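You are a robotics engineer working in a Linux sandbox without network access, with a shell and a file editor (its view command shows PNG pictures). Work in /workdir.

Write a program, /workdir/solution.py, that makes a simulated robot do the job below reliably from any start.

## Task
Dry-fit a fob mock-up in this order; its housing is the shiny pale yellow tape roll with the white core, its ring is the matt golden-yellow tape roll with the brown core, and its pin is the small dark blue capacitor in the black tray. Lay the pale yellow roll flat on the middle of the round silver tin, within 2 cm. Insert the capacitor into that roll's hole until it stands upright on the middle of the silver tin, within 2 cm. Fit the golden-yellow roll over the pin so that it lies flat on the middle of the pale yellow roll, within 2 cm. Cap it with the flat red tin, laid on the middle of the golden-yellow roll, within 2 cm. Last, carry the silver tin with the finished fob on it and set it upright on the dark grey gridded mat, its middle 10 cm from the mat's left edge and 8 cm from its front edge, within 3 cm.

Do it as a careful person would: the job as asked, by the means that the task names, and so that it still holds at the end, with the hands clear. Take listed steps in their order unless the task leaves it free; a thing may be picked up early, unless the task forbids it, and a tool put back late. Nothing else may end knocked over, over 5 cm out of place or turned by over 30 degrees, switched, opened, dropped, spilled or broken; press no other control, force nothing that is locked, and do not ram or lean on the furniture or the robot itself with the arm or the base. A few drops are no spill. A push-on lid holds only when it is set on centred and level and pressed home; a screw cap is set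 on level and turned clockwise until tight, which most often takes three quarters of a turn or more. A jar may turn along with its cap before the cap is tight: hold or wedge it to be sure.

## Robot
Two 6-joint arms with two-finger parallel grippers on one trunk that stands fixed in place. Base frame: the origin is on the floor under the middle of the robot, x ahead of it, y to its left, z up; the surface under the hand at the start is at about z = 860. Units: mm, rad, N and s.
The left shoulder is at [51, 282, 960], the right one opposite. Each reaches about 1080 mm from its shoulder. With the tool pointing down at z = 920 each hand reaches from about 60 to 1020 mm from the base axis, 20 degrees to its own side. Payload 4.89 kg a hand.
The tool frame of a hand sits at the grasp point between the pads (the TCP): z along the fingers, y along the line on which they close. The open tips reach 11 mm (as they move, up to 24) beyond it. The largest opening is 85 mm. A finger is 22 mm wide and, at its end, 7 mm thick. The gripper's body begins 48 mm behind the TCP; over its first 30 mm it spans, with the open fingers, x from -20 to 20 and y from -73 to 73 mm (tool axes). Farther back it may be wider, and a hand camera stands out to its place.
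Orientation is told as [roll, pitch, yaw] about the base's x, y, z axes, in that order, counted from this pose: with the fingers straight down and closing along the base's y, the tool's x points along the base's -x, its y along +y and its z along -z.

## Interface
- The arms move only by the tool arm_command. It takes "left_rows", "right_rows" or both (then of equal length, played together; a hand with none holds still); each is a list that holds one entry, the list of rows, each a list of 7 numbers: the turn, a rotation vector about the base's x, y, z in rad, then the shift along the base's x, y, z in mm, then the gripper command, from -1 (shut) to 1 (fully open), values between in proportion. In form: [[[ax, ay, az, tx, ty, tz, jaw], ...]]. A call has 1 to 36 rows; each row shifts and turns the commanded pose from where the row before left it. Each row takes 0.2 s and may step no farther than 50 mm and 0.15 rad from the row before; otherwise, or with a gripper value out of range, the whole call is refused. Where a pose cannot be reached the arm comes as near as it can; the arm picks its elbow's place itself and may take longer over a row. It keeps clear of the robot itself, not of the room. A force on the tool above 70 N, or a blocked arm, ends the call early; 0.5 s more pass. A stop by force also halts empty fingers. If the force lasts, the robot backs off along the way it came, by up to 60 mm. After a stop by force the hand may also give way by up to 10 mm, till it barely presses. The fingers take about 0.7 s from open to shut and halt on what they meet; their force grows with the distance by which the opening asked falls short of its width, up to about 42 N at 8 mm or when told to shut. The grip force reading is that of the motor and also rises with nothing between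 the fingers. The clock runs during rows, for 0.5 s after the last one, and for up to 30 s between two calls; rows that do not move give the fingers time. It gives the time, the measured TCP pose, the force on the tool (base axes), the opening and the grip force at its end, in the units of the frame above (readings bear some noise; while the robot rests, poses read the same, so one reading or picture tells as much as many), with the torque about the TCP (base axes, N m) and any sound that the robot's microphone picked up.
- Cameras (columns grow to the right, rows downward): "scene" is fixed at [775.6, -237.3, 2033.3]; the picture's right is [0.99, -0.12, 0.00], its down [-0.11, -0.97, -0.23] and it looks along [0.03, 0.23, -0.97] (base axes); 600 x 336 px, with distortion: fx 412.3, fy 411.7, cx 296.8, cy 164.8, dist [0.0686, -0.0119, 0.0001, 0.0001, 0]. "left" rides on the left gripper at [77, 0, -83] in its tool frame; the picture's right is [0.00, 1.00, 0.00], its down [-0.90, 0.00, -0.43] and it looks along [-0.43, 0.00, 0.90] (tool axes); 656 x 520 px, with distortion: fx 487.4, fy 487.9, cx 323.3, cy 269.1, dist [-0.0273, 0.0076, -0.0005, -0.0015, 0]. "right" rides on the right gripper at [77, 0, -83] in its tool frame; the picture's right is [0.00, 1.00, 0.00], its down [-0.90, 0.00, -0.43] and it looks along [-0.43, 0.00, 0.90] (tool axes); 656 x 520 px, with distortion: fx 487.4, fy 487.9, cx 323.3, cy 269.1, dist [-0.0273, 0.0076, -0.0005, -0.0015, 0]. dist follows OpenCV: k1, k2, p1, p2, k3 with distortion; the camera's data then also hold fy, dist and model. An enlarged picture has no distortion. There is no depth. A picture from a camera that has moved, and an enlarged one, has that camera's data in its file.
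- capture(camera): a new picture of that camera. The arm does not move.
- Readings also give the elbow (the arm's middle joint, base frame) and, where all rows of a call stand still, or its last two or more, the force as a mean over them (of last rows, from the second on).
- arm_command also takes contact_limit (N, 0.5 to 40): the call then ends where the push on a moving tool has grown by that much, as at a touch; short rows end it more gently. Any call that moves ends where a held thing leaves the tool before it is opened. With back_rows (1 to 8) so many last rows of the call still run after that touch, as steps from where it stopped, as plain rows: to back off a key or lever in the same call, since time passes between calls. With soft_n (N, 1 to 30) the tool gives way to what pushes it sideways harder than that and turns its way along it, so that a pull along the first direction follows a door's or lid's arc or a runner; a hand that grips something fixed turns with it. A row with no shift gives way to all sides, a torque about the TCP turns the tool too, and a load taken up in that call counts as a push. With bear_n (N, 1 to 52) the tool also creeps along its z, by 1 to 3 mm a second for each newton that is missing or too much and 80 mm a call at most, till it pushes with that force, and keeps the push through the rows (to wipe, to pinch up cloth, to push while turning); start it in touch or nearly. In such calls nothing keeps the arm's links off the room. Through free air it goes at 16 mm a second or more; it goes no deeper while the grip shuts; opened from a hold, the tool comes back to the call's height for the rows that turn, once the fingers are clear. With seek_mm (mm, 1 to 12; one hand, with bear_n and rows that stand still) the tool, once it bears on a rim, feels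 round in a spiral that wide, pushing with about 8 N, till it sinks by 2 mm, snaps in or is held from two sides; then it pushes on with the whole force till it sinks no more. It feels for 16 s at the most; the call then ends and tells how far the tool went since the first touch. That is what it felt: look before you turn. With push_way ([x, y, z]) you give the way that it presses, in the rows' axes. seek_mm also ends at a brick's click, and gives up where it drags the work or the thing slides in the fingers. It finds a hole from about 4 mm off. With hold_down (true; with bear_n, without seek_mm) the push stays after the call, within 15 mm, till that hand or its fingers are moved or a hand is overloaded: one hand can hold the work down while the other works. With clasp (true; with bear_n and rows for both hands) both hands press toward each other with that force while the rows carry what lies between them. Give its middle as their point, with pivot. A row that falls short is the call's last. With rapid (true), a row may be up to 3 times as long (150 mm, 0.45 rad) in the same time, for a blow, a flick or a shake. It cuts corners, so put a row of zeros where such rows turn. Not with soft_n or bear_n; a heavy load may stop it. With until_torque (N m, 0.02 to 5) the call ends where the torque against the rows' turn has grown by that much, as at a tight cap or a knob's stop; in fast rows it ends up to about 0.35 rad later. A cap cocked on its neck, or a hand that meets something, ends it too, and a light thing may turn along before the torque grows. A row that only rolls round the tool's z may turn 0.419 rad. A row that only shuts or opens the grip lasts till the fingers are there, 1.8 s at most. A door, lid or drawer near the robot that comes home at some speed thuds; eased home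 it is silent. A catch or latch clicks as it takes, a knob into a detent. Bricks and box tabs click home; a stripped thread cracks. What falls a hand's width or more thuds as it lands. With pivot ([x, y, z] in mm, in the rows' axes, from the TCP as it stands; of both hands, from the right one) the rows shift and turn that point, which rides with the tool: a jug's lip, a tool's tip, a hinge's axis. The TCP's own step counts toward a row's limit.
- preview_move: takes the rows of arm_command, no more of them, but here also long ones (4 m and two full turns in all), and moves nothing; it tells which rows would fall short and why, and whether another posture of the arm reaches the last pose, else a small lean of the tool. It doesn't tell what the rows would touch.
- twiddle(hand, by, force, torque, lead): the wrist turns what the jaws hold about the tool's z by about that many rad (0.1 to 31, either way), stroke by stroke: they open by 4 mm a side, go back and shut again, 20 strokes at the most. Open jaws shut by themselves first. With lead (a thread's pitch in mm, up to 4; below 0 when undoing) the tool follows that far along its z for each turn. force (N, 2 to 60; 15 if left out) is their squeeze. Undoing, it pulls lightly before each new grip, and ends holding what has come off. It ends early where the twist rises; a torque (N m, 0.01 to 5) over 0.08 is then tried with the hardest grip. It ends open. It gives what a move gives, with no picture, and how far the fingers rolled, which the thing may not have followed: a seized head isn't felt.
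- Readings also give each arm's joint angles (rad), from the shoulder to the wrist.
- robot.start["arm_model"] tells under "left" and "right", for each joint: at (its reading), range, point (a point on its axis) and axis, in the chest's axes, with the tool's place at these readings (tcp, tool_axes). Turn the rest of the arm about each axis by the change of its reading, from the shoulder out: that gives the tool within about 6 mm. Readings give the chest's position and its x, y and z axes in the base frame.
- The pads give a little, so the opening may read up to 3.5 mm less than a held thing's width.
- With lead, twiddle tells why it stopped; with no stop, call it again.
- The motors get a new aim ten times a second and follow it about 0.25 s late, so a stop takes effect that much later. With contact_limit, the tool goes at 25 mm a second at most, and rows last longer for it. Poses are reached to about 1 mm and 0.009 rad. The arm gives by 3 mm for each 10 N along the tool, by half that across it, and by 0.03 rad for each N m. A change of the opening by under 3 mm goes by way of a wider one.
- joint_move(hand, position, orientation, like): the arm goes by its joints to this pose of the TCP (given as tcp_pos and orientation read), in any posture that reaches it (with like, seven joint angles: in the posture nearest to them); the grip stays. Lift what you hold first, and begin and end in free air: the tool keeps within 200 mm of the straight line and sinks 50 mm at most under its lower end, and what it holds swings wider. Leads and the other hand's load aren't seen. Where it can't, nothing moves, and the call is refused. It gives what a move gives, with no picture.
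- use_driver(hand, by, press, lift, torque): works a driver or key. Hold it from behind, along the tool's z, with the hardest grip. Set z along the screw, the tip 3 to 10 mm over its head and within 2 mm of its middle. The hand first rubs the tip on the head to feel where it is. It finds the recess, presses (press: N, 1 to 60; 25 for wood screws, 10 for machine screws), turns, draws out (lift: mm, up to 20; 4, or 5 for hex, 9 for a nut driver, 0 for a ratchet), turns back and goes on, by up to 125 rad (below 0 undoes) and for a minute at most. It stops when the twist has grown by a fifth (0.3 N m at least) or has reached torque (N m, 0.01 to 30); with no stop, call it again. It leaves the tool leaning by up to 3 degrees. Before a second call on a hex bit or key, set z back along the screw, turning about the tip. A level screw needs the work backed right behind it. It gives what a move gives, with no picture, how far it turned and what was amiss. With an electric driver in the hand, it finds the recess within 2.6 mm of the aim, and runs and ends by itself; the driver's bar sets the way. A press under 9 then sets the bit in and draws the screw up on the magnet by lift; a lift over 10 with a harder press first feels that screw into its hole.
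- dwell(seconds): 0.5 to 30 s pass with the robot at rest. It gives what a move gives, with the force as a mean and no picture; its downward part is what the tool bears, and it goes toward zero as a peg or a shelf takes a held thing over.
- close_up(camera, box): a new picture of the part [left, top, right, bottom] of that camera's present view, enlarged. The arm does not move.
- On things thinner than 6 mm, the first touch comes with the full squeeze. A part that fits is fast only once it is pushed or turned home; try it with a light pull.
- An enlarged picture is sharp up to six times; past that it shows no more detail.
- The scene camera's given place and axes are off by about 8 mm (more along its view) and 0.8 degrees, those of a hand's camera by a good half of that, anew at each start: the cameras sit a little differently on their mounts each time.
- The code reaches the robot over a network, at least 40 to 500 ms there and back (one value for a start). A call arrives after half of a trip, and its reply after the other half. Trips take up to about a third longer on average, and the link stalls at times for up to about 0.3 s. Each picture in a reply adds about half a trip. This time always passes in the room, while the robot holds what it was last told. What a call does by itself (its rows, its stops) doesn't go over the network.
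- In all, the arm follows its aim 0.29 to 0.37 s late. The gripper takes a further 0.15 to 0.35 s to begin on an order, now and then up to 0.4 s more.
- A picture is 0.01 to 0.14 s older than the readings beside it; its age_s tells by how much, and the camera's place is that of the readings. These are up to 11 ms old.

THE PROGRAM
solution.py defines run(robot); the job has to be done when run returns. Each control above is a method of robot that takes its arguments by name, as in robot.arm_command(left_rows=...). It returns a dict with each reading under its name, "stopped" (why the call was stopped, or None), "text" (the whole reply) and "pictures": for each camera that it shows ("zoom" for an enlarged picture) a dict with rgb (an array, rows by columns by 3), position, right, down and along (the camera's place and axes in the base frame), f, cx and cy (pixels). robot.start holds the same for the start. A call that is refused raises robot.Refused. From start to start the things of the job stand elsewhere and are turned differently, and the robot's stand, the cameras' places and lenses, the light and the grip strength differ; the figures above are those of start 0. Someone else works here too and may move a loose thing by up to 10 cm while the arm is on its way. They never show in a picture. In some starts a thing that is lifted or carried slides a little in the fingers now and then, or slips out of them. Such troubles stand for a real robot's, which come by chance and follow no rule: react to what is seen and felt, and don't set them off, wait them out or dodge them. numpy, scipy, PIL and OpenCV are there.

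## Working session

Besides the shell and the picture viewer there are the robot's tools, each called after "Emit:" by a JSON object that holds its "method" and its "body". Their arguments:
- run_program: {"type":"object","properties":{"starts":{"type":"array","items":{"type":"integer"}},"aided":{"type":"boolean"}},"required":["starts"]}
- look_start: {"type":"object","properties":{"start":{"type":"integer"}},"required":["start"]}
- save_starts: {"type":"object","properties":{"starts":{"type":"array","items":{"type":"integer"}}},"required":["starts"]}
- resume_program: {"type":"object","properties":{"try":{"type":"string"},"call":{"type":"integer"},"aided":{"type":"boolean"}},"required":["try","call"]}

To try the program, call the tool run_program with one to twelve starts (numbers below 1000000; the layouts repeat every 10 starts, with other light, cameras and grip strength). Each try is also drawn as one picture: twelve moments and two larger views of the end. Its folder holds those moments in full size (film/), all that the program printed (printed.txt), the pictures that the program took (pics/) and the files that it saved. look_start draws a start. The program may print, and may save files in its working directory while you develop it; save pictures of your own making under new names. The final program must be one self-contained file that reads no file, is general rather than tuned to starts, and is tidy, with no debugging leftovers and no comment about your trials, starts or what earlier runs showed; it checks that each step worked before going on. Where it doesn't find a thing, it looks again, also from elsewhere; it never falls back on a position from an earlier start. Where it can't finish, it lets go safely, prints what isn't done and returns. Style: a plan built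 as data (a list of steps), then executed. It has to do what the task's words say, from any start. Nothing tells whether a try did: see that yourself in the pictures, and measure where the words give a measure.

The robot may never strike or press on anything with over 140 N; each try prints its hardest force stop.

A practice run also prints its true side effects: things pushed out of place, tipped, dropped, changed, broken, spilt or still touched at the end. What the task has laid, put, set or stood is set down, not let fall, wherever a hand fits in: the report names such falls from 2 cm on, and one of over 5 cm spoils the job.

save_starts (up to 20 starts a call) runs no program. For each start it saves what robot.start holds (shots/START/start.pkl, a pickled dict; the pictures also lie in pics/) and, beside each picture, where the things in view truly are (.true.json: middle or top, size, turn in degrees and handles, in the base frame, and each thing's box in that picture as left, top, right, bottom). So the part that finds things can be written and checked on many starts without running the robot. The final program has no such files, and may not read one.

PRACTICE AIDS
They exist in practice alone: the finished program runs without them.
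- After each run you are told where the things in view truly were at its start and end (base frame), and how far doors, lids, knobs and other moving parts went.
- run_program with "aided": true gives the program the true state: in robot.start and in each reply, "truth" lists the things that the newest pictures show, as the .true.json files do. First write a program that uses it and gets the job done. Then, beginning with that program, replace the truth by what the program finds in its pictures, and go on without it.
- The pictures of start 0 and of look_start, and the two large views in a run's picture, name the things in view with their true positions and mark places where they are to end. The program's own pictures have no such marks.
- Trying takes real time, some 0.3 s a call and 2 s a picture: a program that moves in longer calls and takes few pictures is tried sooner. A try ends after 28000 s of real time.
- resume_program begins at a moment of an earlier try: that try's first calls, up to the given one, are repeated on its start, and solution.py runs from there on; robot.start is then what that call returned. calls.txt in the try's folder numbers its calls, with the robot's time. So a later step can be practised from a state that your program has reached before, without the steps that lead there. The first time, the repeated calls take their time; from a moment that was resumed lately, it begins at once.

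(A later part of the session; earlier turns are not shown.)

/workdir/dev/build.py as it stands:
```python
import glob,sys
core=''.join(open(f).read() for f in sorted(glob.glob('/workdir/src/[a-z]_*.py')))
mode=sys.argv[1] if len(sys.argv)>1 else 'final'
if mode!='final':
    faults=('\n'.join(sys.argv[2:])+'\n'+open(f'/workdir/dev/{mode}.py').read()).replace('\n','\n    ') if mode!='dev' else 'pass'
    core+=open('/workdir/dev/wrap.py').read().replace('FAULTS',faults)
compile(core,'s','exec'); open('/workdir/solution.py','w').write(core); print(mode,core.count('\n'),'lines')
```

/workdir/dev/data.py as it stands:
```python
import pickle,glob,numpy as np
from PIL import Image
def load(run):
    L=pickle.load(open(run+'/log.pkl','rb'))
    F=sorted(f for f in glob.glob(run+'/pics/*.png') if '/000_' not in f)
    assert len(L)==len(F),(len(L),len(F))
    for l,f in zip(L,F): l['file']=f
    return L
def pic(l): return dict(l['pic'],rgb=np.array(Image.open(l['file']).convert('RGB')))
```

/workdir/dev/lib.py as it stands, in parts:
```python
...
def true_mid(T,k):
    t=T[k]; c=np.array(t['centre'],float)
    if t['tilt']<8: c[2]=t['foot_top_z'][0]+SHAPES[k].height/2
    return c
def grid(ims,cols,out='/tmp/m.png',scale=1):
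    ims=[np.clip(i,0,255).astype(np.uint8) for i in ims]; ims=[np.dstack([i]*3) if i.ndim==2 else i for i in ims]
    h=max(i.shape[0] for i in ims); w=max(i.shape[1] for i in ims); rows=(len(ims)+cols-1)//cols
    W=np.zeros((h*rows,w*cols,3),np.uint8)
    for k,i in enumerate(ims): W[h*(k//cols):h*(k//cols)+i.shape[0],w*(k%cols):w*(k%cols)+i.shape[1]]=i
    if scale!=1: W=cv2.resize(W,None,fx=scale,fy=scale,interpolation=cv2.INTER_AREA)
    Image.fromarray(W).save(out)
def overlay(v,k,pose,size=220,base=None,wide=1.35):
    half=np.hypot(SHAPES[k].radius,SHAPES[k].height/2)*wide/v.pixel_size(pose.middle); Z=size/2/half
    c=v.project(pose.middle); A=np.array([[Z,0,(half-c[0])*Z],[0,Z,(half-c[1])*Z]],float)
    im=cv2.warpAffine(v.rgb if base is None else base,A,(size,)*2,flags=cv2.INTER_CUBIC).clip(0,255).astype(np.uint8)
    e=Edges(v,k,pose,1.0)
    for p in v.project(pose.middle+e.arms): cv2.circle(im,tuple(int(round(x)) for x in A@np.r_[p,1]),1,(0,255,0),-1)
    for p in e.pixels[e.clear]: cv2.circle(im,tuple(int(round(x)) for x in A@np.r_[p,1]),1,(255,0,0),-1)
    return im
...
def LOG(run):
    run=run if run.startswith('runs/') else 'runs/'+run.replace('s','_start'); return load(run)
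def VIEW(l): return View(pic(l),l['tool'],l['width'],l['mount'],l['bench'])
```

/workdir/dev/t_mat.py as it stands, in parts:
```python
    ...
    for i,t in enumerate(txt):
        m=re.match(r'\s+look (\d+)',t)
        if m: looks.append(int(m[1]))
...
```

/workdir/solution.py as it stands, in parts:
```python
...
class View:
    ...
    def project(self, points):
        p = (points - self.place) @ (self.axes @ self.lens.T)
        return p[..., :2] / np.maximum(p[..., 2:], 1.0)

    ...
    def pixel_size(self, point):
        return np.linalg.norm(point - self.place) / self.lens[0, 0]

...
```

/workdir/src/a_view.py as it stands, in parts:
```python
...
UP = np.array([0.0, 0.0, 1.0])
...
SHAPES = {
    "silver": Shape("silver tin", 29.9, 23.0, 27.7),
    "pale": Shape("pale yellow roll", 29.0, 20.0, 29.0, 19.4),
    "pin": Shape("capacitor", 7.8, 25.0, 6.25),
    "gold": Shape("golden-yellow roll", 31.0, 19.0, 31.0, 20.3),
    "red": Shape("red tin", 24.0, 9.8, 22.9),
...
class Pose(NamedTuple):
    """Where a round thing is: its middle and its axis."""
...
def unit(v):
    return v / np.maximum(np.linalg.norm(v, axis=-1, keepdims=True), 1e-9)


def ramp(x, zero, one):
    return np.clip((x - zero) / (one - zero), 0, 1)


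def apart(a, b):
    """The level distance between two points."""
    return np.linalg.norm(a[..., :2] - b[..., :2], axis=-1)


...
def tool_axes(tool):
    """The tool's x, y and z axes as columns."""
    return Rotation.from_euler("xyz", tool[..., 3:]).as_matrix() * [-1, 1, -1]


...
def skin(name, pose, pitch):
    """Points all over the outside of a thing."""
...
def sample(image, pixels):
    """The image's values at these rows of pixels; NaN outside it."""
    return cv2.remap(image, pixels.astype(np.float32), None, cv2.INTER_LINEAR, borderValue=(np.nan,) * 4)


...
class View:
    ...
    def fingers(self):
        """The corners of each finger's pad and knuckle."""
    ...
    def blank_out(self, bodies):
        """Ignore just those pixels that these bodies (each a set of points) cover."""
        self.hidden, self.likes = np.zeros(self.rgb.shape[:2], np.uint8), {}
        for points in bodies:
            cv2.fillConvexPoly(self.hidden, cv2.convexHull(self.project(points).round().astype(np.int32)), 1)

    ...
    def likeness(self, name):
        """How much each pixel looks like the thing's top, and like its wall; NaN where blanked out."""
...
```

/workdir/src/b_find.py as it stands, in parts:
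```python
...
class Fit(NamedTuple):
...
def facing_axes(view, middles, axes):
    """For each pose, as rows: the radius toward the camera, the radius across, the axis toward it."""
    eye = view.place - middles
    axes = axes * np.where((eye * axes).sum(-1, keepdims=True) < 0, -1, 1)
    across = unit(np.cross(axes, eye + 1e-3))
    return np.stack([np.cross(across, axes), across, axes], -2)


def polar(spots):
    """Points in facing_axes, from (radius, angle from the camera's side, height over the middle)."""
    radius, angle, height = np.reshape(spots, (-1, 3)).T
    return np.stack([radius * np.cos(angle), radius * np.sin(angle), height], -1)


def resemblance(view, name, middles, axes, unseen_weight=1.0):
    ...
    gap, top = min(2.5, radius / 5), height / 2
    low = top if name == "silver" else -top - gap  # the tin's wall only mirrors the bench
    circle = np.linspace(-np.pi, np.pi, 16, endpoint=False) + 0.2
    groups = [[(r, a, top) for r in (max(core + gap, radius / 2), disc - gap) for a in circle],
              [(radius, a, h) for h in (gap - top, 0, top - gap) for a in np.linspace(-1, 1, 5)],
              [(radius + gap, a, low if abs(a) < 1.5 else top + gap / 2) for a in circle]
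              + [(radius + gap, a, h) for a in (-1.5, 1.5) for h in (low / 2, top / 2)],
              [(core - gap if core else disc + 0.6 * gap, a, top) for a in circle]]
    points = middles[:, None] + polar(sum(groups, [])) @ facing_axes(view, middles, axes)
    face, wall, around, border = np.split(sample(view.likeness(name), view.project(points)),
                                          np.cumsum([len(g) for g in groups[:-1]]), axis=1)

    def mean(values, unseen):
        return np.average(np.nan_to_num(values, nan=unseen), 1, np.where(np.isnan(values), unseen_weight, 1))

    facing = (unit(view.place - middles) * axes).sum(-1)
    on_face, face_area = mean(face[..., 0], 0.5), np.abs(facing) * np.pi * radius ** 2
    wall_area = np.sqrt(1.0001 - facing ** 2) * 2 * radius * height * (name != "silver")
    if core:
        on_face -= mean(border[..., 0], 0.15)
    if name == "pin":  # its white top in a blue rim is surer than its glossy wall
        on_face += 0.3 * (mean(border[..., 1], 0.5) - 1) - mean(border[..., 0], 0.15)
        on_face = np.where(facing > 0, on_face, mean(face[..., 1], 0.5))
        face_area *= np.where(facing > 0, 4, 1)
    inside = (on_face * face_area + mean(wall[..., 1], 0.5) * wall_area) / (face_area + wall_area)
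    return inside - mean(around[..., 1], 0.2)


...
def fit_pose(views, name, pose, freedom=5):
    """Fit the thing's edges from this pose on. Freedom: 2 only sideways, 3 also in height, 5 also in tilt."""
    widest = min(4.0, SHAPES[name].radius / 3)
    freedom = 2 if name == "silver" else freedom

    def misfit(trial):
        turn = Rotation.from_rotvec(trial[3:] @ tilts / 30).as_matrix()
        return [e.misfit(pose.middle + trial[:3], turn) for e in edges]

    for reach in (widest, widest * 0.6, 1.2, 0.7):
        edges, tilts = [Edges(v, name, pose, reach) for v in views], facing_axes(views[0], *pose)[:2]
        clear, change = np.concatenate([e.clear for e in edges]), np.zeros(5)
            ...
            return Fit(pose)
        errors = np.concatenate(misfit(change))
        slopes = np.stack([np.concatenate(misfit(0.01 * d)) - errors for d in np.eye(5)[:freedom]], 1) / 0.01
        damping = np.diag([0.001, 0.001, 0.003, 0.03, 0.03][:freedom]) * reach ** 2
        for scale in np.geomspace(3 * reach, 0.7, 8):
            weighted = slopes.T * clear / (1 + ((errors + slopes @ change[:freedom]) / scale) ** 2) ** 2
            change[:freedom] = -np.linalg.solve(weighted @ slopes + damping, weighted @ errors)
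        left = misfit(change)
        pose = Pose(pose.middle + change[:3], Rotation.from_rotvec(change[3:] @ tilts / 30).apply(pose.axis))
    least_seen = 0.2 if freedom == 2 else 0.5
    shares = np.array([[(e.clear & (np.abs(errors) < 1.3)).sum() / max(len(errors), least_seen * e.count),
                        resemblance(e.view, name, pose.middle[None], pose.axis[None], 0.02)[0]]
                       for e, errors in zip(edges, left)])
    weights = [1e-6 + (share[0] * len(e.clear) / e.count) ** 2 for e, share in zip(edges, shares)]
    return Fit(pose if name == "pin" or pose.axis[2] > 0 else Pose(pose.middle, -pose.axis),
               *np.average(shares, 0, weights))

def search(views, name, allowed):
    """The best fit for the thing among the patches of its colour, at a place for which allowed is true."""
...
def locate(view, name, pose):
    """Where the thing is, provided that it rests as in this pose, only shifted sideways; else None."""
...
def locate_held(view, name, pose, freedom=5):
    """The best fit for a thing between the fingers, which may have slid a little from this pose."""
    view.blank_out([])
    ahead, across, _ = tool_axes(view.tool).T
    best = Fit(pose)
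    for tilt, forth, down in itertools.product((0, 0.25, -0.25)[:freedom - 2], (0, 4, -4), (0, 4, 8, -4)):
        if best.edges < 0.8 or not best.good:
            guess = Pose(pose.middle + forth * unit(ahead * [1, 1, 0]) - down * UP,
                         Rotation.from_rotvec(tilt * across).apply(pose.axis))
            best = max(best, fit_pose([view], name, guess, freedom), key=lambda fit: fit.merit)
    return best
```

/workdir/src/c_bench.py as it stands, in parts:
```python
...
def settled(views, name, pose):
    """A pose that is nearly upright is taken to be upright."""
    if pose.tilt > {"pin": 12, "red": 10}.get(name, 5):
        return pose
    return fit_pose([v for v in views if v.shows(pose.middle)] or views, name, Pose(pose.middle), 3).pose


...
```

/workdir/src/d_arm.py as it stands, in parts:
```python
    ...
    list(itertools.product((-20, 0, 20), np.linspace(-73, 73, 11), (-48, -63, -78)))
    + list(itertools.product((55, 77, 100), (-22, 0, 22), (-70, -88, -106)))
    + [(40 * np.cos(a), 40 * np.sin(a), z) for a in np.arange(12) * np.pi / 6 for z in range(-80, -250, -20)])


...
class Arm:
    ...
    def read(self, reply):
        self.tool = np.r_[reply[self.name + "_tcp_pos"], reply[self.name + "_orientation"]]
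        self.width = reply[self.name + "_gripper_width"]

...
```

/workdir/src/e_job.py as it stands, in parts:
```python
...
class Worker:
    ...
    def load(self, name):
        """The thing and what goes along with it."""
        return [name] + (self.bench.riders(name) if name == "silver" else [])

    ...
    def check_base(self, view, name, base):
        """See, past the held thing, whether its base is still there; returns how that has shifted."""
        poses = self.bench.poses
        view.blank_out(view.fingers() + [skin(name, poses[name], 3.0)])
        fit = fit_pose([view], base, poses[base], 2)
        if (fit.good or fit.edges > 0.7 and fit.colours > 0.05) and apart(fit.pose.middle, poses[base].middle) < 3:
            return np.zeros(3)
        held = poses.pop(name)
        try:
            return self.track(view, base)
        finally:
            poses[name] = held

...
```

View /tmp/m.png

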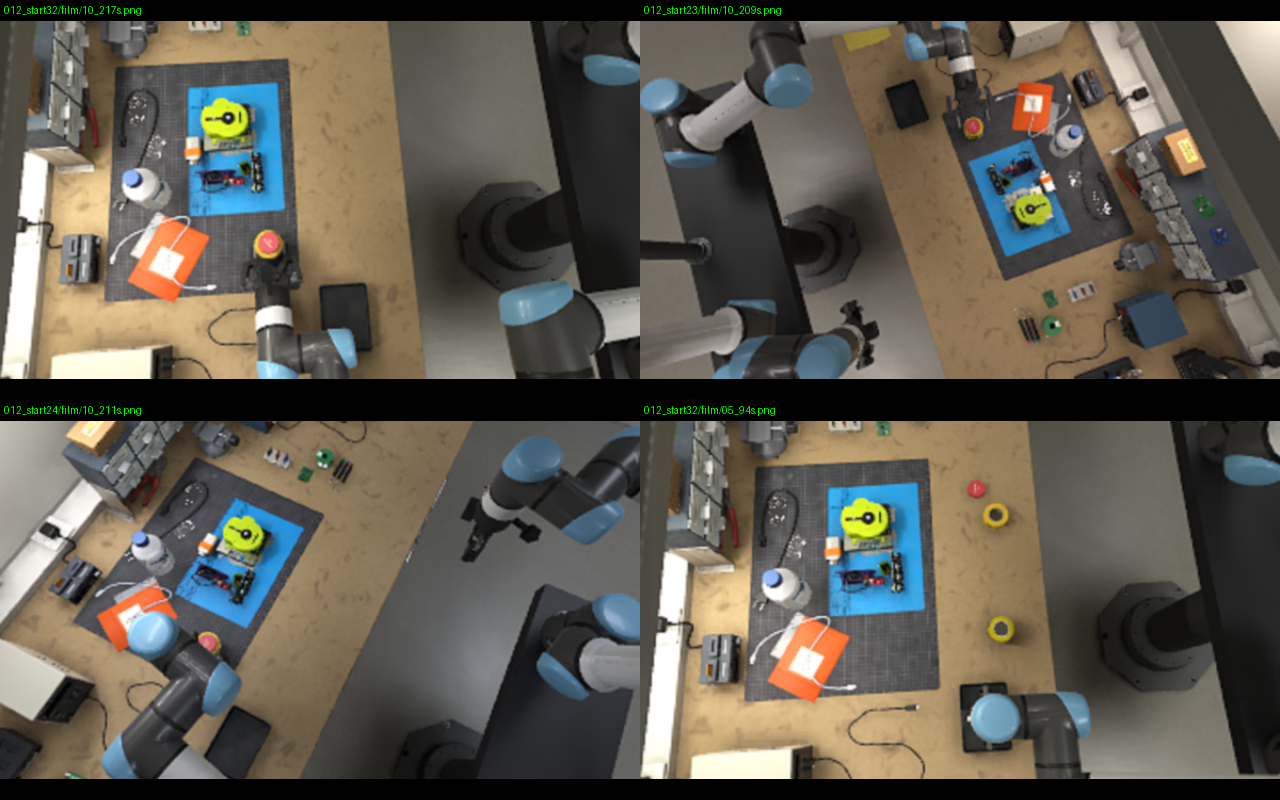

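```bash
cd /workdir && ls shots | head -30 | tr '\n' ' '; cat > /tmp/k.py <<'EOF'
exec(open('/workdir/dev/lib.py').read())
c=[]
for f in sorted(glob.glob('shots/*/start.pkl')):
    s=pickle.load(open(f,'rb')); p=s['pictures']['scene']
    for h in ('left','right'):
        tool=np.r_[s[h+'_tcp_pos'],s[h+'_orientation']]; A=tool_axes(tool); C=np.array([p['right'],p['down'],p['along']])
        def pr(q):
            v=(tool[:3]+np.array(q,float)@A.T-p['position'])@C.T; x=v[...,:2]/v[...,2:]; r2=(x**2).sum(-1,keepdims=True); d=p['dist']
            return x*(1+d[0]*r2+d[1]*r2**2)*[p['f'],p['fy']]+[p['cx'],p['cy']]
        m=pr([0,0,-110]); e=unit(np.array(p['position'])-tool[:3]-110*UP)
        if (m>45).all() and (m<[555,290]).all():
            Z=4; T=np.array([[Z,0,200-m[0]*Z],[0,Z,200-m[1]*Z]]); im=cv2.warpAffine((255*(p['rgb']/255.)**.6).astype(np.uint8),T,(400,400),flags=cv2.INTER_CUBIC)
            for q,col in [([0,0,z],(0,255,0)) for z in (0,-50,-100,-150,-200)]+[([77,0,-83],(255,255,0))]+[([x,0,z],(255,0,0)) for x in (-50,-70) for z in (-120,-140,-160)]:
                cv2.circle(im,tuple(int(x) for x in T@np.r_[pr(q),1]),2,col,-1)
            c.append((abs(e[1]),im))
c.sort(key=lambda x:-x[0]); print([round(x[0],2) for x in c]); grid([x[1] for x in c[:6]],3)
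EOF
python3 /tmp/k.py
```

```text
0 1 10 11 12 13 14 15 16 17 18 19 2 3 4 5 6 7 8 9 [np.float64(0.52), np.float64(0.5), np.float64(0.48), np.float64(0.47), np.float64(0.44), np.float64(0.39), np.float64(0.38), np.float64(0.36), np.float64(0.33), np.float64(0.33), np.float64(0.3), np.float64(0.29), np.float64(0.29), np.float64(0.28), np.float64(0.26), np.float64(0.23), np.float64(0.21), np.float64(0.21), np.float64(0.11), np.float64(0.11), np.float64(0.1), np.float64(0.09), np.float64(0.09), np.float64(0.08), np.float64(0.04), np.float64(0.02), np.float64(0.01), np.float64(0.01), np.float64(0.01), np.float64(0.0)]
```

View /tmp/m.png

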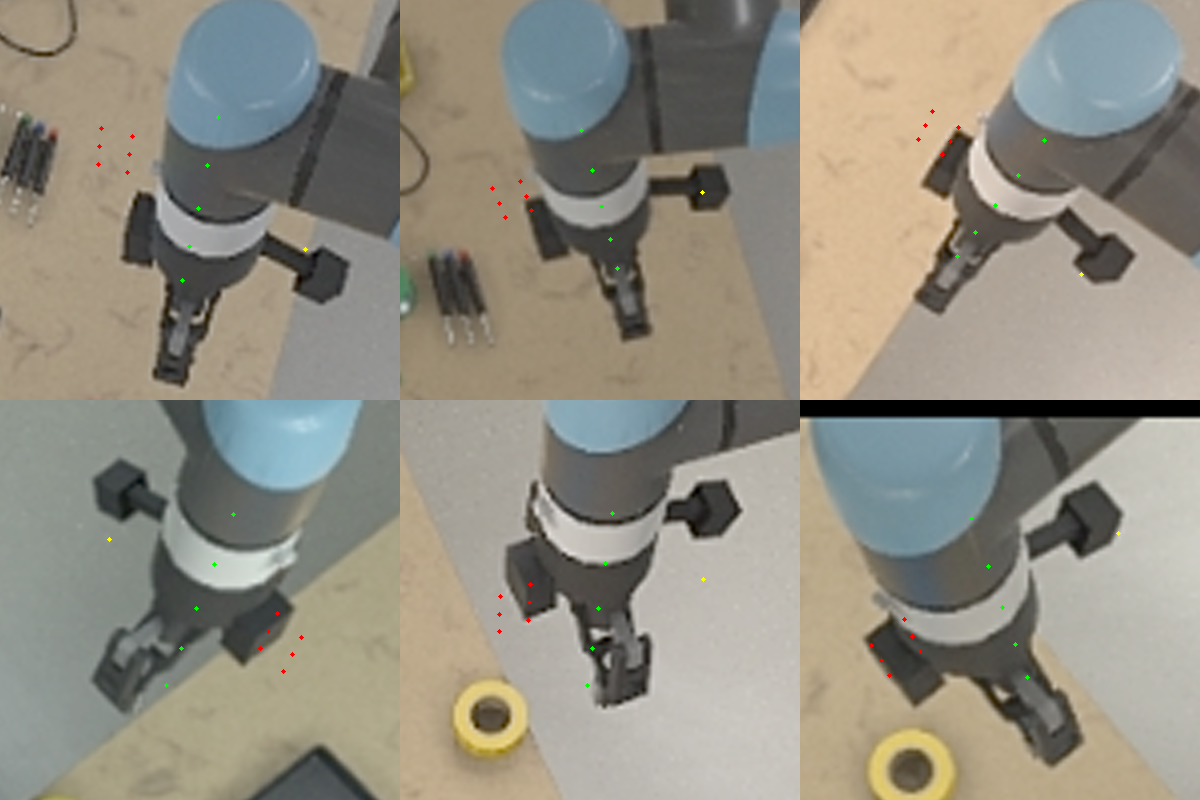

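```bash
cd /workdir && python3 - <<'EOF'
def sub(f,a,b):
    s=open(f).read(); assert s.count(a)==1,(f,a,s.count(a)); open(f,'w').write(s.replace(a,b))
sub('src/d_arm.py','''    + list(itertools.product((55, 77, 100), (-22, 0, 22), (-70, -88, -106)))
''','''    + list(itertools.product((55, 77, 100), (-22, 0, 22), (-70, -88, -106)))
    + list(itertools.product((-60,), (-22, 0, 22), (-108, -124, -140)))
''')
sub('src/c_bench.py','''{"pin": 12, "red": 10}.get(name, 5):''','''{"pin": 12, "red": 10}.get(name, 8):''')
sub('src/b_find.py','''key=lambda fit: fit.merit)
    return best
''','''key=lambda fit: fit.merit)
    # One view tells the distance poorly: within that error, take the thing to have slid straight down.
    ray, error = unit(best.pose.middle - view.place), 40 / SHAPES[name].radius
    farther = np.clip((pose.middle - best.pose.middle)[:2] @ ray[:2] / (ray[:2] @ ray[:2] + 0.04), -error, error)
    return best._replace(pose=Pose(best.pose.middle + farther * ray, best.pose.axis))
''')
EOF
cat > /tmp/neg.py <<'EOF'
exec(open('/workdir/dev/lib.py').read())
import re
for d in sorted(glob.glob('runs/01[12]*')):
    L=LOG(d); txt=open(d+'/out.txt').read().split('\n'); out=[]
    for i,t in enumerate(txt):
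        if 'locate_held pale' in t:
            n=int(txt[i-1].split()[1]); v=VIEW(L[n]); m=np.array(re.search(r'\[(.*)\]',t)[1].split(),float)
            v.blank_out(v.fingers()+[skin('pale',Pose(m),3.0)])
            s=true_mid(L[n]['truth'],'silver'); there=apart(s,m)<10
            p=Pose(s if there else np.r_[m[:2],871.5]); f=fit_pose([v],'silver',p,2)
            out.append(f"{'POS' if there else 'neg'} e{f.edges:.2f} c{f.colours:.2f} d{apart(f.pose.middle,p.middle):.1f}")
    print(d[5:],' | '.join(out))
EOF
python3 /tmp/neg.py
```

```text
011_start20 neg e0.00 c0.00 d3.6 | POS e0.78 c0.39 d1.2 | POS e0.85 c0.47 d1.2 | neg e0.00 c0.00 d1.0 | neg e0.00 c0.00 d4.3 | POS e0.83 c0.69 d1.2
011_start21 neg e0.00 c0.00 d4.6 | POS e0.97 c0.50 d1.0 | POS e0.90 c0.79 d0.2 | neg e0.00 c0.00 d3.5 | neg e0.00 c0.00 d3.5 | POS e0.97 c0.25 d0.2 | POS e0.97 c0.48 d0.1 | neg e0.00 c0.00 d3.3 | neg e0.00 c0.00 d3.2 | POS e0.95 c0.16 d0.8 | POS e0.93 c0.40 d0.8 | neg e0.00 c0.00 d3.6 | neg e0.00 c0.00 d3.3 | POS e0.86 c0.56 d0.5
011_start22 neg e0.00 c0.00 d5.6 | POS e0.74 c0.78 d0.9
012_start23 neg e0.00 c0.00 d3.2 | POS e0.97 c0.30 d1.6
012_start24 neg e0.00 c0.00 d3.6 | POS e0.95 c0.47 d0.4
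012_start25 neg e0.00 c0.00 d4.6 | POS e0.65 c0.79 d0.7
012_start26 neg e0.00 c0.00 d3.6 | POS e1.00 c0.23 d0.8
012_start32 neg e0.00 c0.00 d0.7 | POS e0.89 c0.06 d0.8
```

```bash
cd /workdir && cat > dev/ed.py <<'EOF'
def sub(f,a,b):
    f='/workdir/src/'+dict(a='a_view.py',b='b_find.py',c='c_bench.py',d='d_arm.py',e='e_job.py')[f] if len(f)==1 else f
    s=open(f).read(); assert s.count(a)==1,(f,a,s.count(a)); open(f,'w').write(s.replace(a,b))
EOF
python3 - <<'EOF'
exec(open('dev/ed.py').read())
sub('e','''        if (fit.good or fit.edges > 0.7 and fit.colours > 0.05) and apart(fit.pose.middle, poses[base].middle) < 3:
''','''        coloured = fit.colours > 0.3 or base == "silver"  # the tin mirrors what is held over it
        if coloured and fit.edges > 0.5 and apart(fit.pose.middle, poses[base].middle) < 3:
''')
EOF
python3 dev/build.py drop "VICTIMS=['pin']" "FRAC=(0.0,1.0)"
```

```text
drop 1335 lines
```

Emit:
{"method": "run_program", "body": {"starts": [27,28,29,30], "aided": true}}

```text
start 27: the program ran to its end; ended at 1321 s after 537 calls; force stops 0; side effects: none; picture: runs/013_start27/film.png
truly, at the start (base frame, mm): heat tape roll middle [661.0, -10.0, 870.0], turned 63.0 degrees; alcohol pad tin middle [774.0, -107.0, 871.0], turned 55.0 degrees; capacitor middle [770.0, 230.0, 879.0], turned -90.0 degrees; insulating tape middle [628.0, -211.0, 869.0], turned -74.0 degrees; flux tin middle [750.0, -340.0, 864.0], turned -90.0 degrees; gridded bench mat middle [1094.0, -137.0, 861.0], turned -90.0 degrees; flux tin lid middle [750.0, -340.0, 867.0], turned -90.0 degrees; antistatic tray middle [770.0, 230.0, 871.0], turned -90.0 degrees
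truly, at the end (base frame, mm): heat tape roll middle [774.0, -107.0, 893.0], turned 64.0 degrees; alcohol pad tin middle [774.0, -107.0, 871.0], turned 55.0 degrees; capacitor middle [715.0, -31.0, 868.0], turned 87.0 degrees; insulating tape middle [628.0, -211.0, 869.0], turned -74.0 degrees; flux tin middle [750.0, -340.0, 864.0], turned -90.0 degrees; gridded bench mat middle [1094.0, -137.0, 861.0], turned -90.0 degrees; flux tin lid middle [750.0, -340.0, 867.0], turned -90.0 degrees; antistatic tray middle [770.0, 230.0, 871.0], turned -90.0 degrees
truly, parts that move: disc hub turns from 0 (shut) to 360 (open) degrees: -0 at the start, -0 to -0 on the way, -0 at the end; fan rotor turns from 0 (shut) to 360 (open) degrees: 0 at the start, 0 to 0 on the way, 0 at the end; voltage dial turns from 0 (shut) to 240 (open) degrees: 0 at the start, 0 to 0 on the way, 0 at the end; reset lever turns from 0 (shut) to 22 (open) degrees: -0 at the start, -0 to -0 on the way, -0 at the end
 should be
Trouble: the capacitor is not seen where it should be
Trouble: the capacitor is not seen where it should be
Trouble: the capacitor is not seen where it should be
Trouble: the capacitor is not seen where it should be
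Trouble: the capacitor is not seen where it should be
Trouble: the capacitor is not seen where it should be
Trouble: the capacitor is not seen where it should be
Not done: stand the capacitor in that roll's hole; fit the golden-yellow roll over the pin; cap the fob with t

start 28: the program ran to its end; ended at 463 s after 186 calls; force stops 0; side effects: none; picture: runs/013_start28/film.png
truly, at the start (base frame, mm): heat tape roll middle [562.0, -305.0, 870.0], turned -14.0 degrees; alcohol pad tin middle [647.0, -102.0, 871.0], turned 109.0 degrees; capacitor middle [670.0, 230.0, 879.0], turned -90.0 degrees; insulating tape middle [662.0, -441.0, 869.0], turned -103.0 degrees; flux tin middle [650.0, -340.0, 864.0], turned -90.0 degrees; gridded bench mat middle [994.0, -137.0, 861.0], turned -90.0 degrees; antistatic tray middle [670.0, 230.0, 871.0], turned -90.0 degrees; flux tin lid middle [650.0, -340.0, 867.0], turned -90.0 degrees; supply lead plug middle [838.0, 200.0, 863.0], turned -90.0 degrees; fine screwdriver middle [771.0, -576.0, 865.0], turned 92.0 degrees; fine screwdriver middle [788.0, -580.0, 865.0], turned 90.0 degrees; fine screwdriver middle [805.0, -584.0, 865.0], turned 88.0 degrees; antistatic brush middle [790.0, 420.0, 868.0], turned 0.0 degrees; solder reel middle [842.0, -605.0, 873.0], turned -90.0 degrees; green test board middle [885.0, -535.0, 865.0], turned -86.0 degrees
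truly, at the end (base frame, mm): heat tape roll middle [646.0, -103.0, 893.0], turned -14.0 degrees; alcohol pad tin middle [647.0, -102.0, 871.0], turned 109.0 degrees; capacitor middle [577.0, 33.0, 868.0], turned 95.0 degrees; insulating tape middle [662.0, -441.0, 869.0], turned -103.0 degrees; flux tin middle [650.0, -340.0, 864.0], turned -90.0 degrees; gridded bench mat middle [994.0, -137.0, 861.0], turned -90.0 degrees; flux tin lid middle [650.0, -340.0, 867.0], turned -90.0 degrees; antistatic tray middle [670.0, 230.0, 871.0], turned -90.0 degrees
truly, parts that move: disc hub turns from 0 (shut) to 360 (open) degrees: -0 at the start, -0 to -0 on the way, -0 at the end; fan rotor turns from 0 (shut) to 360 (open) degrees: 0 at the start, 0 to 0 on the way, 0 at the end; reset lever turns from 0 (shut) to 22 (open) degrees: -0 at the start, -0 to -0 on the way, -0 at the end; fan push switch slides from 0 (shut) to 3 (open) mm: -0 at the start, -0 to -0 on the way, -0 at the end
 should be
Trouble: the capacitor is not seen where it should be
Trouble: the capacitor is not seen where it should be
Trouble: the capacitor is not seen where it should be
Trouble: the capacitor is not seen where it should be
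Trouble: the capacitor is not seen where it should be
Trouble: the capacitor is not seen where it should be
Trouble: the capacitor is not seen where it should be
Not done: stand the capacitor in that roll's hole; fit the golden-yellow roll over the pin; cap the fob with t

start 29: the program ran to its end; ended at 562 s after 255 calls; force stops 0; side effects: none; picture: runs/013_start29/film.png
truly, at the start (base frame, mm): heat tape roll middle [674.0, -194.0, 870.0], turned -107.0 degrees; alcohol pad tin middle [680.0, 31.0, 871.0], turned -5.0 degrees; capacitor middle [720.0, 230.0, 879.0], turned -90.0 degrees; insulating tape middle [580.0, -408.0, 869.0], turned 89.0 degrees; flux tin middle [700.0, -340.0, 864.0], turned -90.0 degrees; gridded bench mat middle [1044.0, -137.0, 861.0], turned -90.0 degrees; flux tin lid middle [700.0, -340.0, 867.0], turned -90.0 degrees; antistatic tray middle [720.0, 230.0, 871.0], turned -90.0 degrees; fine screwdriver middle [821.0, -576.0, 865.0], turned 92.0 degrees; fine screwdriver middle [838.0, -580.0, 865.0], turned 90.0 degrees; fine screwdriver middle [855.0, -584.0, 865.0], turned 88.0 degrees; solder reel middle [892.0, -605.0, 873.0], turned -90.0 degrees; green test board middle [935.0, -535.0, 865.0], turned -86.0 degrees; card loader board middle [940.0, -263.0, 882.0], turned -88.0 degrees; disc hub middle [970.0, -253.0, 919.0], turned to -0.0 degrees (shut 0.0, open 360.0); printed drive tray middle [980.0, -255.0, 897.0], turned -90.0 degrees
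truly, at the end (base frame, mm): heat tape roll middle [677.0, 32.0, 893.0], turned -107.0 degrees; alcohol pad tin middle [680.0, 31.0, 871.0], turned -6.0 degrees; insulating tape middle [676.0, 35.0, 912.0], turned 89.0 degrees; flux tin middle [674.0, 33.0, 926.0], turned -90.0 degrees; gridded bench mat middle [1044.0, -137.0, 861.0], turned -90.0 degrees; cleaning cloth middle [668.0, 568.0, 861.0], its own corners [[582.0, 643.0, 861.0], [593.0, 486.0, 861.0], [750.0, 495.0, 861.0], [739.0, 652.0, 861.0]], 100% lying open; antistatic tray middle [720.0, 230.0, 871.0], turned -90.0 degrees
truly, parts that move: disc hub turns from 0 (shut) to 360 (open) degrees: -0 at the start, -0 to -0 on the way, -0 at the end; reset lever turns from 0 (shut) to 22 (open) degrees: -0 at the start, -0 to -0 on the way, -0 at the end; voltage dial turns from 0 (shut) to 240 (open) degrees: 0 at the start, 0 to 0 on the way, 0 at the end
ut of the fingers
Trouble: the left arm fell short of its aim
Trouble: the left arm fell short of its aim
Trouble: the left arm fell short of its aim
Trouble: the left arm fell short of its aim
Trouble: the left arm fell short of its aim
Trouble: the left arm fell short of its aim
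Trouble: the left arm fell short of its aim
Trouble: the left arm fell short of its aim
Trouble: the left arm fell short of its aim
Trouble: the left arm fell short of its aim
Not done: carry the silver tin to the mat

start 30: the program ran to its end; ended at 565 s after 204 calls; force stops 0; side effects: none; picture: runs/013_start30/film.png
truly, at the start (base frame, mm): heat tape roll middle [757.0, 125.0, 870.0], turned -82.0 degrees; alcohol pad tin middle [713.0, 26.0, 871.0], turned -83.0 degrees; capacitor middle [720.0, 280.0, 879.0], turned -90.0 degrees; insulating tape middle [620.0, -93.0, 869.0], turned 167.0 degrees; flux tin middle [700.0, -290.0, 864.0], turned -90.0 degrees; gridded bench mat middle [1044.0, -87.0, 861.0], turned -90.0 degrees; antistatic tray middle [720.0, 280.0, 871.0], turned -90.0 degrees; flux tin lid middle [700.0, -290.0, 867.0], turned -90.0 degrees; supply lead plug middle [888.0, 250.0, 863.0], turned -90.0 degrees
truly, at the end (base frame, mm): heat tape roll middle [714.0, 26.0, 893.0], turned -81.0 degrees; alcohol pad tin middle [713.0, 26.0, 871.0], turned -83.0 degrees; capacitor middle [612.0, 32.0, 868.0], turned 95.0 degrees; insulating tape middle [620.0, -93.0, 869.0], turned 167.0 degrees; flux tin middle [700.0, -290.0, 864.0], turned -90.0 degrees; gridded bench mat middle [1044.0, -87.0, 861.0], turned -90.0 degrees; flux tin lid middle [700.0, -290.0, 867.0], turned -90.0 degrees; antistatic tray middle [720.0, 280.0, 871.0], turned -90.0 degrees; cleaning cloth middle [669.0, 618.0, 861.0], its own corners [[582.0, 693.0, 861.0], [594.0, 536.0, 861.0], [750.0, 545.0, 861.0], [739.0, 702.0, 861.0]], 100% lying open
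truly, parts that move: disc hub turns from 0 (shut) to 360 (open) degrees: -0 at the start, -0 to -0 on the way, -0 at the end; reset lever turns from 0 (shut) to 22 (open) degrees: -0 at the start, -0 to -0 on the way, -0 at the end; fan rotor turns from 0 (shut) to 360 (open) degrees: 0 at the start, 0 to 0 on the way, 0 at the end
 should be
Trouble: the capacitor is not seen where it should be
Trouble: the capacitor is not seen where it should be
Trouble: the capacitor is not seen where it should be
Trouble: the capacitor is not seen where it should be
Trouble: the capacitor is not seen where it should be
Trouble: the capacitor is not seen where it should be
Trouble: the capacitor is not seen where it should be
Not done: stand the capacitor in that roll's hole; fit the golden-yellow roll over the pin; cap the fob with t
```

```bash
cd /workdir && for s in 28 30; do grep -A48 "^FAULT" runs/013_start$s/out.txt | grep -v -E "search (silver|pale|gold|red)|fit_pose (silver|pale|gold|red)" | cut -c1-130 | tail -24; echo; done; grep -B4 -m1 "fell short" runs/013_start29/out.txt | cut -c1-150; grep -E "CHOOSE|^Trouble" runs/013_start29/out.txt | cut -c1-130 | head -8
```

```text
      look 20
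       fit_pose pin () [653.   33.8 862.7] t92 e0.99 c0.85
       fit_pose pin (2,) [652.6  30.5 869. ] t102 e0.85 c0.83
    61 115.9 l 13 [652.1, 28.5, 890.5] [-0. -6. 89.] w 40.6 0.1 F [-0.3, 0.1, 0.0] 
      look 21
       fit_pose pin () [653.1  35.1 863.3] t86 e0.96 c0.81
       fit_pose pin (2,) [652.4  31.1 869. ] t102 e0.65 c0.75
    63 117.4 l 1 [652.1, 28.5, 890.5] [-0. -6. 89.] w 15.9 4.5 F [1.1, 0.0, 0.2] 
        truth pin [652.0, 34.0, 868.0] 89
    64 118.7 l 1 [652.1, 28.5, 890.6] [-0. -6. 89.] w 15.9 28.2 F [0.2, 0.6, 0.1] 
    65 120.2 l 4 [651.7, 28.7, 927.7] [-0. -6. 89.] w 15.9 28.2 F [0.5, -0.7, -0.5] 
        truth pin [652.0, 34.0, 905.0] 89
      look 22
       locate_held pin () [652.   31.5 904.4] t90 e0.96 c0.82
    67 128.3 l 36 [595.3, 32.6, 922.2] [  -1.  -17. -143.] w 15.9 27.8 F [-0.9, -0.3, 0.1] 
        truth pin [588.0, 27.0, 901.0] 78
    68 130.0 l 5 [586.7, 32.0, 922.0] [  -0.  -18. -175.] w 15.9 27.3 F [-0.1, -0.5, 0.3] 
        truth pin [577.0, 31.0, 901.0] 77
      look 23
       locate_held pin () [578.8  31.5 899.4] t82 e0.93 c0.89
    70 131.5 l 3 [583.3, 34.9, 926.8] [  -0.   -6. -175.] w 15.9 27.6 F [-0.1, 0.7, 0.2] 
        truth pin [578.0, 35.0, 904.0] 89
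      look 24
       locate_held pin () [580.5  35.1 903.5] t93 e0.95 c0.97

    54 114.1 l 12 [750.0, 62.1, 1020.0] [0. 0. 0.] w 84.9 0.1 F [0.1, -0.2, 0.7] 
      look 19
       search pin () [711.7 115.  869.1] t105 e0.85 c0.85
  KNOWN {'pale': '[713.3  25.5 892.8] t0', 'pin': '[711.7 115.  869.1] t105', 'red': '[ 699.8 -289.7  864.7] t0', 'silver': '[712.
Step: stand the capacitor in that roll's hole
  CHOOSE pin ('left', 'cost 86 [711.8 112.8 890.2] [  0.    6.  -88.5] open 41 ->', '[638.  114.  867.8] t90') 1.1s
    56 124.8 l 16 [712.3, 113.0, 954.5] [ -0.   6. -89.] w 40.8 0.0 F [0.6, 0.0, 0.6] 
      look 20
       fit_pose pin () [712.2 113.5 864.1] t111 e0.65 c0.67
       search pin () [712.6 110.8 861.5] t126 e0.68 c0.86
Trouble: the capacitor is not seen where it should be
    58 127.4 l 1 [712.3, 112.9, 954.5] [ -0.   6. -88.] w 60.6 0.0 F [-0.8, 0.5, -0.6] 
    59 129.1 l 3 [711.5, 112.4, 990.3] [ -0.   6. -88.] w 60.6 0.1 F [0.0, 0.2, -0.5] 
    60 131.6 l 7 [693.9, 150.5, 1019.8] [  0.   0. -63.] w 84.8 0.0 F [-0.4, 0.5, 1.5] 
      look 21
    62 137.6 l 21 [694.9, 80.4, 1019.7] [ 0. -0. 63.] w 84.8 0.1 F [0.0, 0.9, -0.7] 
      look 22
    64 141.8 l 12 [746.4, 115.1, 1019.9] [-0.  0.  0.] w 84.8 0.1 F [0.0, 0.3, -0.2] 
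      look 23
       search pin () [712.5 116.4 866. ] t145 e0.77 c0.76
  KNOWN {'pale': '[713.3  25.8 892.9] t0', 'red': '[ 699.8 -289.7  864.7] t0', 'pin': '[712.5 116.4 866. ] t145', 'silver': '[712.
Step: stand the capacitor in that roll's hole
  CHOOSE pin ('left', 'cost 120 [716.2 107.5 887.6] [  0.   24.  -67.4] open 41 ->', '[640.  104.  867.8] t90') 1.2s
    66 152.2 l 16 [715.2, 108.2, 952.2] [ -0.  24. -67.] w 40.8 0.0 F [1.4, 0.9, 0.3] 

      look 44
       fit_pose red () [673.   32.1 928. ] t4 e0.89 c0.94
       fit_pose red (2,) [672.5  31.7 928.5] t0 e0.71 c0.89
    134 247.7 l 18 [674.5, 23.4, 950.3] [   1.   66. -125.] w 85.1 0.0 F [0.5, 0.2, -0.6] 
Trouble: the left arm fell short of its aim
  CHOOSE pale ('right', 'cost 3 [ 673.9 -194.2  883.3] [0. 0. 0.] open 83 ->', '[679.3  31.1 893. ] t0') 0.1s
  CHOOSE pin ('left', 'cost 3 [719.6 230.2 905.2] [0. 0. 0.] open 41 ->', '[677.1  31.2 895.5] t0') 0.1s
Trouble: the capacitor has slipped out of the fingers
  CHOOSE pin ('left', 'cost 0 [717.9 225.7 904.7] [0. 0. 0.] open 41 ->', '[676.1  33.5 895.5] t0') 0.1s
  CHOOSE gold ('right', 'cost 2 [ 579.9 -408.4  881.9] [0. 0. 0.] open 85 ->', '[676.   34.5 914.1] t0') 0.1s
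  CHOOSE red ('right', 'cost 4 [ 700.1 -340.2  886.3] [0. 0. 0.] open 71 ->', '[675.9  34.8 928.5] t0') 0.1s
Trouble: the red tin has slipped out of the fingers
  CHOOSE red ('right', 'cost 0 [ 699.7 -338.9  886.3] [0. 0. 0.] open 71 ->', '[675.9  34.8 928.5] t0') 0.1s
```

```bash
cd /workdir && grep -l preview runs/*/solution.py | head -3; grep -h -i -E "short|posture|reach" runs/00*/printed.txt runs/00*/out.txt 2>/dev/null | cut -c1-330 | sed -E 's/[0-9.-]+/N/g' | sort | uniq -c | sort -rn | head -8; grep -m1 -A3 "CHOOSE silver" runs/013_start29/out.txt | cut -c1-140; cat > /tmp/p.py <<'EOF'
exec(open('/workdir/dev/lib.py').read())
ims=[]
for run,ns in (('013s28',(17,18,19,20,21,22)),('013s30',(17,18,19,20,21,24))):
    L=LOG(run)
    for n in ns:
        v=VIEW(L[n]); c=np.array(L[n]['truth']['pin']['centre']); half=24/v.pixel_size(c); Z=110/half; m=v.project(c)
        ims.append(cv2.warpAffine(v.rgb,np.array([[Z,0,(half-m[0])*Z],[0,Z,(half-m[1])*Z]]),(220,220),flags=cv2.INTER_CUBIC))
    print(L[n]['truth']['pin'], L[0]['truth']['pin'])
grid(ims,6)
EOF
python3 /tmp/p.py
```

```text
runs/002_start0/solution.py
      1 {'stopped': None, 'text': 'every row is in reach', 'every row is in reach': '', 'truth': [{'name': 'heat tape roll', 'centre': [N, N, N], 'size': [N, N, N], 'yaw': N, 'tilt': N, 'foot_top_z': [N, N]}, {'name': 'alcohol pad tin', 'centre': [N, N, N], 'size': [N, N, N], 'yaw': N
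  CHOOSE silver ('left', 'cost -170 [673.9  23.5 879.8] [   0.   66. -126.] open 85 ->', '[898.   62.  873.5] t0') 0.1s
    132 245.6 l 30 [673.2, 24.2, 969.4] [   1.   66. -125.] w 85.1 0.0 F [0.2, -0.5, 0.4] 
      look 44
       fit_pose red () [673.   32.1 928. ] t4 e0.89 c0.94
{'name': 'capacitor', 'centre': [652.0, 34.0, 905.0], 'size': [15.0, 15.0, 31.0], 'yaw': -162.0, 'tilt': 89, 'foot_top_z': [897.0, 914.0]} {'name': 'capacitor', 'centre': [670.0, 230.0, 879.0], 'size': [15.0, 15.0, 31.0], 'yaw': -90.0, 'tilt': 0, 'foot_top_z': [864.0, 895.0]}
{'name': 'capacitor', 'centre': [712.0, 119.0, 868.0], 'size': [15.0, 15.0, 31.0], 'yaw': -175.0, 'tilt': 90, 'foot_top_z': [860.0, 876.0]} {'name': 'capacitor', 'centre': [720.0, 280.0, 879.0], 'size': [15.0, 15.0, 31.0], 'yaw': -90.0, 'tilt': 0, 'foot_top_z': [864.0, 895.0]}
```

View /tmp/m.png

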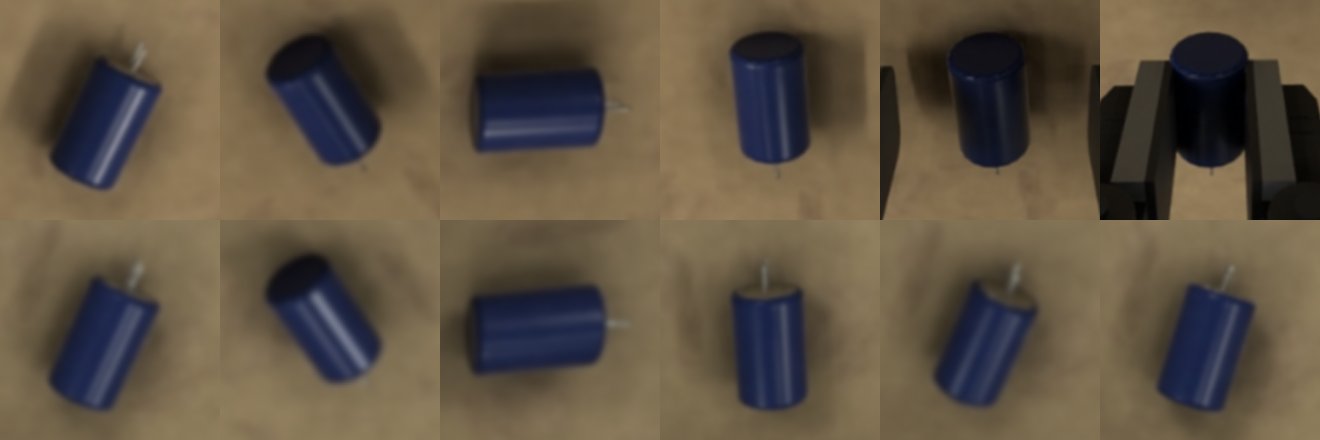

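```bash
cd /workdir && python3 - <<'EOF'
exec(open('dev/ed.py').read())
sub('b','''    points = middles[:, None] + polar(sum(groups, [])) @ facing_axes(view, middles, axes)
    face, wall, around, border = np.split(sample(view.likeness(name), view.project(points)),
''','''    pixels = view.project(middles[:, None] + polar(sum(groups, [])) @ facing_axes(view, middles, axes))
    face, wall, around, border = np.split(sample(view.likeness(name), pixels),
''')
sub('b','''    if name == "pin":  # its white top in a blue rim is surer than its glossy wall
        on_face += 0.3 * (mean(border[..., 1], 0.5) - 1) - mean(border[..., 0], 0.15)
        on_face = np.where(facing > 0, on_face, mean(face[..., 1], 0.5))
        face_area *= np.where(facing > 0, 4, 1)
''','''    if name == "pin":  # its bottom is black; its top is white when it stands, and else mirrors the bench
        on_face += 0.3 * (mean(border[..., 1], 0.5) - 1) - mean(border[..., 0], 0.15)
        black = mean(ramp(sample(view.colour, pixels[:, :len(groups[0])])[..., 0], -0.9, -1.4), 0.5)
        stands = axes[:, 2] > 0.7
        on_face = np.select([facing < 0, stands], [black, on_face], 1 - black)
        face_area *= np.where(stands, 4, 1)
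''')
sub('b','''    widest = min(4.0, SHAPES[name].radius / 3)
''','''    radius = SHAPES[name].radius
    widest = min(4.0, radius / 3)
''')
sub('b','trial[3:] @ tilts / 30','trial[3:] @ tilts / radius')
sub('b','change[3:] @ tilts / 30','change[3:] @ tilts / radius')
EOF
cat > dev/t_pin.py <<'EOF'
exec(open('/workdir/dev/lib.py').read())
import re
def sets_of(d):
    looks=[];sets=[];hov=[]
    T=open(d+'/out.txt').read().split('\n')
    for i,t in enumerate(T):
        m=re.match(r'\s+look (\d+)',t)
        if m:
            looks.append(int(m[1]))
            if 'fit_pose pin' in T[i+1] and sets: sets[-1][1].append(int(m[1]))
        if 'KNOWN' in t and len(looks)>8: sets.append((looks[-3:],[]))
    return sets
ims=[]
for run in sys.argv[1:]:
    d='runs/'+run.replace('s','_start'); L=LOG(d)
    for s,h in sets_of(d)[:4]:
        V=[VIEW(L[i]) for i in s]; T=L[s[-1]]['truth']['pin']; c=np.array(T['centre'])
        f=search(V,'pin',lambda p:apart(p,c)<100)
        if f.pose is None: print(run,s,'none'); continue
        p=settled(V,'pin',f.pose); o=f'{run} {s[0]} d{p.middle+3*p.axis-c} t{f.pose.tilt:.0f}/{T["tilt"]} az{np.degrees(np.arctan2(p.axis[1],p.axis[0])):.0f} e{f.edges:.2f} c{f.colours:.2f}'
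        for n in h[:2]:
            if apart(np.array(L[n]['truth']['pin']['centre']),c)>3: continue
            v=VIEW(L[n]); g=fit_pose([v],'pin',p); q=locate(v,'pin',p)
            o+=f' | dz{g.pose.middle[2]-p.middle[2]:.1f} t{g.pose.tilt:.0f} e{g.edges:.2f} c{g.colours:.2f} '+(f'{apart(q.middle,p.middle):.1f}' if q else 'NONE')
        print(o); ims+=[overlay(v,'pin',p,160) for v in V]
grid(ims[:36],9)
EOF
python3 dev/t_pin.py 013s27 013s28 013s30
```

```text
013s27 17 d[ 0.02 -1.01 -0.81] t85/90 az-78 e0.93 c0.87 | dz-5.1 t95 e1.00 c0.83 0.8
013s27 21 d[-0.54 -0.39 -0.8 ] t90/90 az-76 e0.98 c0.92 | dz-3.6 t93 e1.00 c0.94 0.8 | dz-3.3 t88 e1.00 c0.89 1.5
013s27 29 d[-0.82 -0.17 -0.17] t86/90 az176 e0.95 c0.95 | dz-3.6 t91 e1.00 c0.95 0.9
013s27 33 d[-0.9  -0.29 -0.42] t87/90 az176 e0.93 c0.95 | dz-0.8 t86 e0.95 c0.97 0.1 | dz-0.1 t88 e0.93 c0.80 0.5
013s28 17 d[ 0.39  0.12 -1.4 ] t87/90 az94 e0.88 c0.87 | dz-3.7 t92 e0.99 c0.99 1.0 | dz-3.2 t86 e0.96 c0.83 1.7
013s28 25 d[-0.67  0.49 -0.14] t86/90 az-175 e0.80 c0.93 | dz-3.4 t92 e1.00 c0.98 0.1
013s28 29 d[-0.57  0.68 -0.97] t86/90 az-175 e0.84 c0.93 | dz-1.4 t93 e1.00 c0.94 1.1
013s28 33 d[-0.78  0.56 -0.1 ] t86/90 az-175 e0.83 c0.92 | dz-3.7 t92 e1.00 c0.93 0.2
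013s30 17 d[ 0.03 -0.17 -1.53] t88/90 az96 e0.84 c0.90 | dz-0.0 t86 e0.93 c0.98 0.6
013s30 21 d[-0.13  0.24 -0.49] t86/90 az96 e0.92 c0.93 | dz-7.2 t89 e1.00 c0.92 0.6 | dz-5.4 t89 e1.00 c0.97 0.7
013s30 26 d[-0.08 -0.22 -0.5 ] t86/90 az96 e0.93 c0.95 | dz-4.8 t96 e0.95 c0.94 0.1
013s30 30 d[-0.04 -0.04 -0.45] t86/90 az96 e0.88 c0.94 | dz0.8 t86 e0.93 c0.99 0.3 | dz-0.8 t88 e0.88 c0.87 0.3
```

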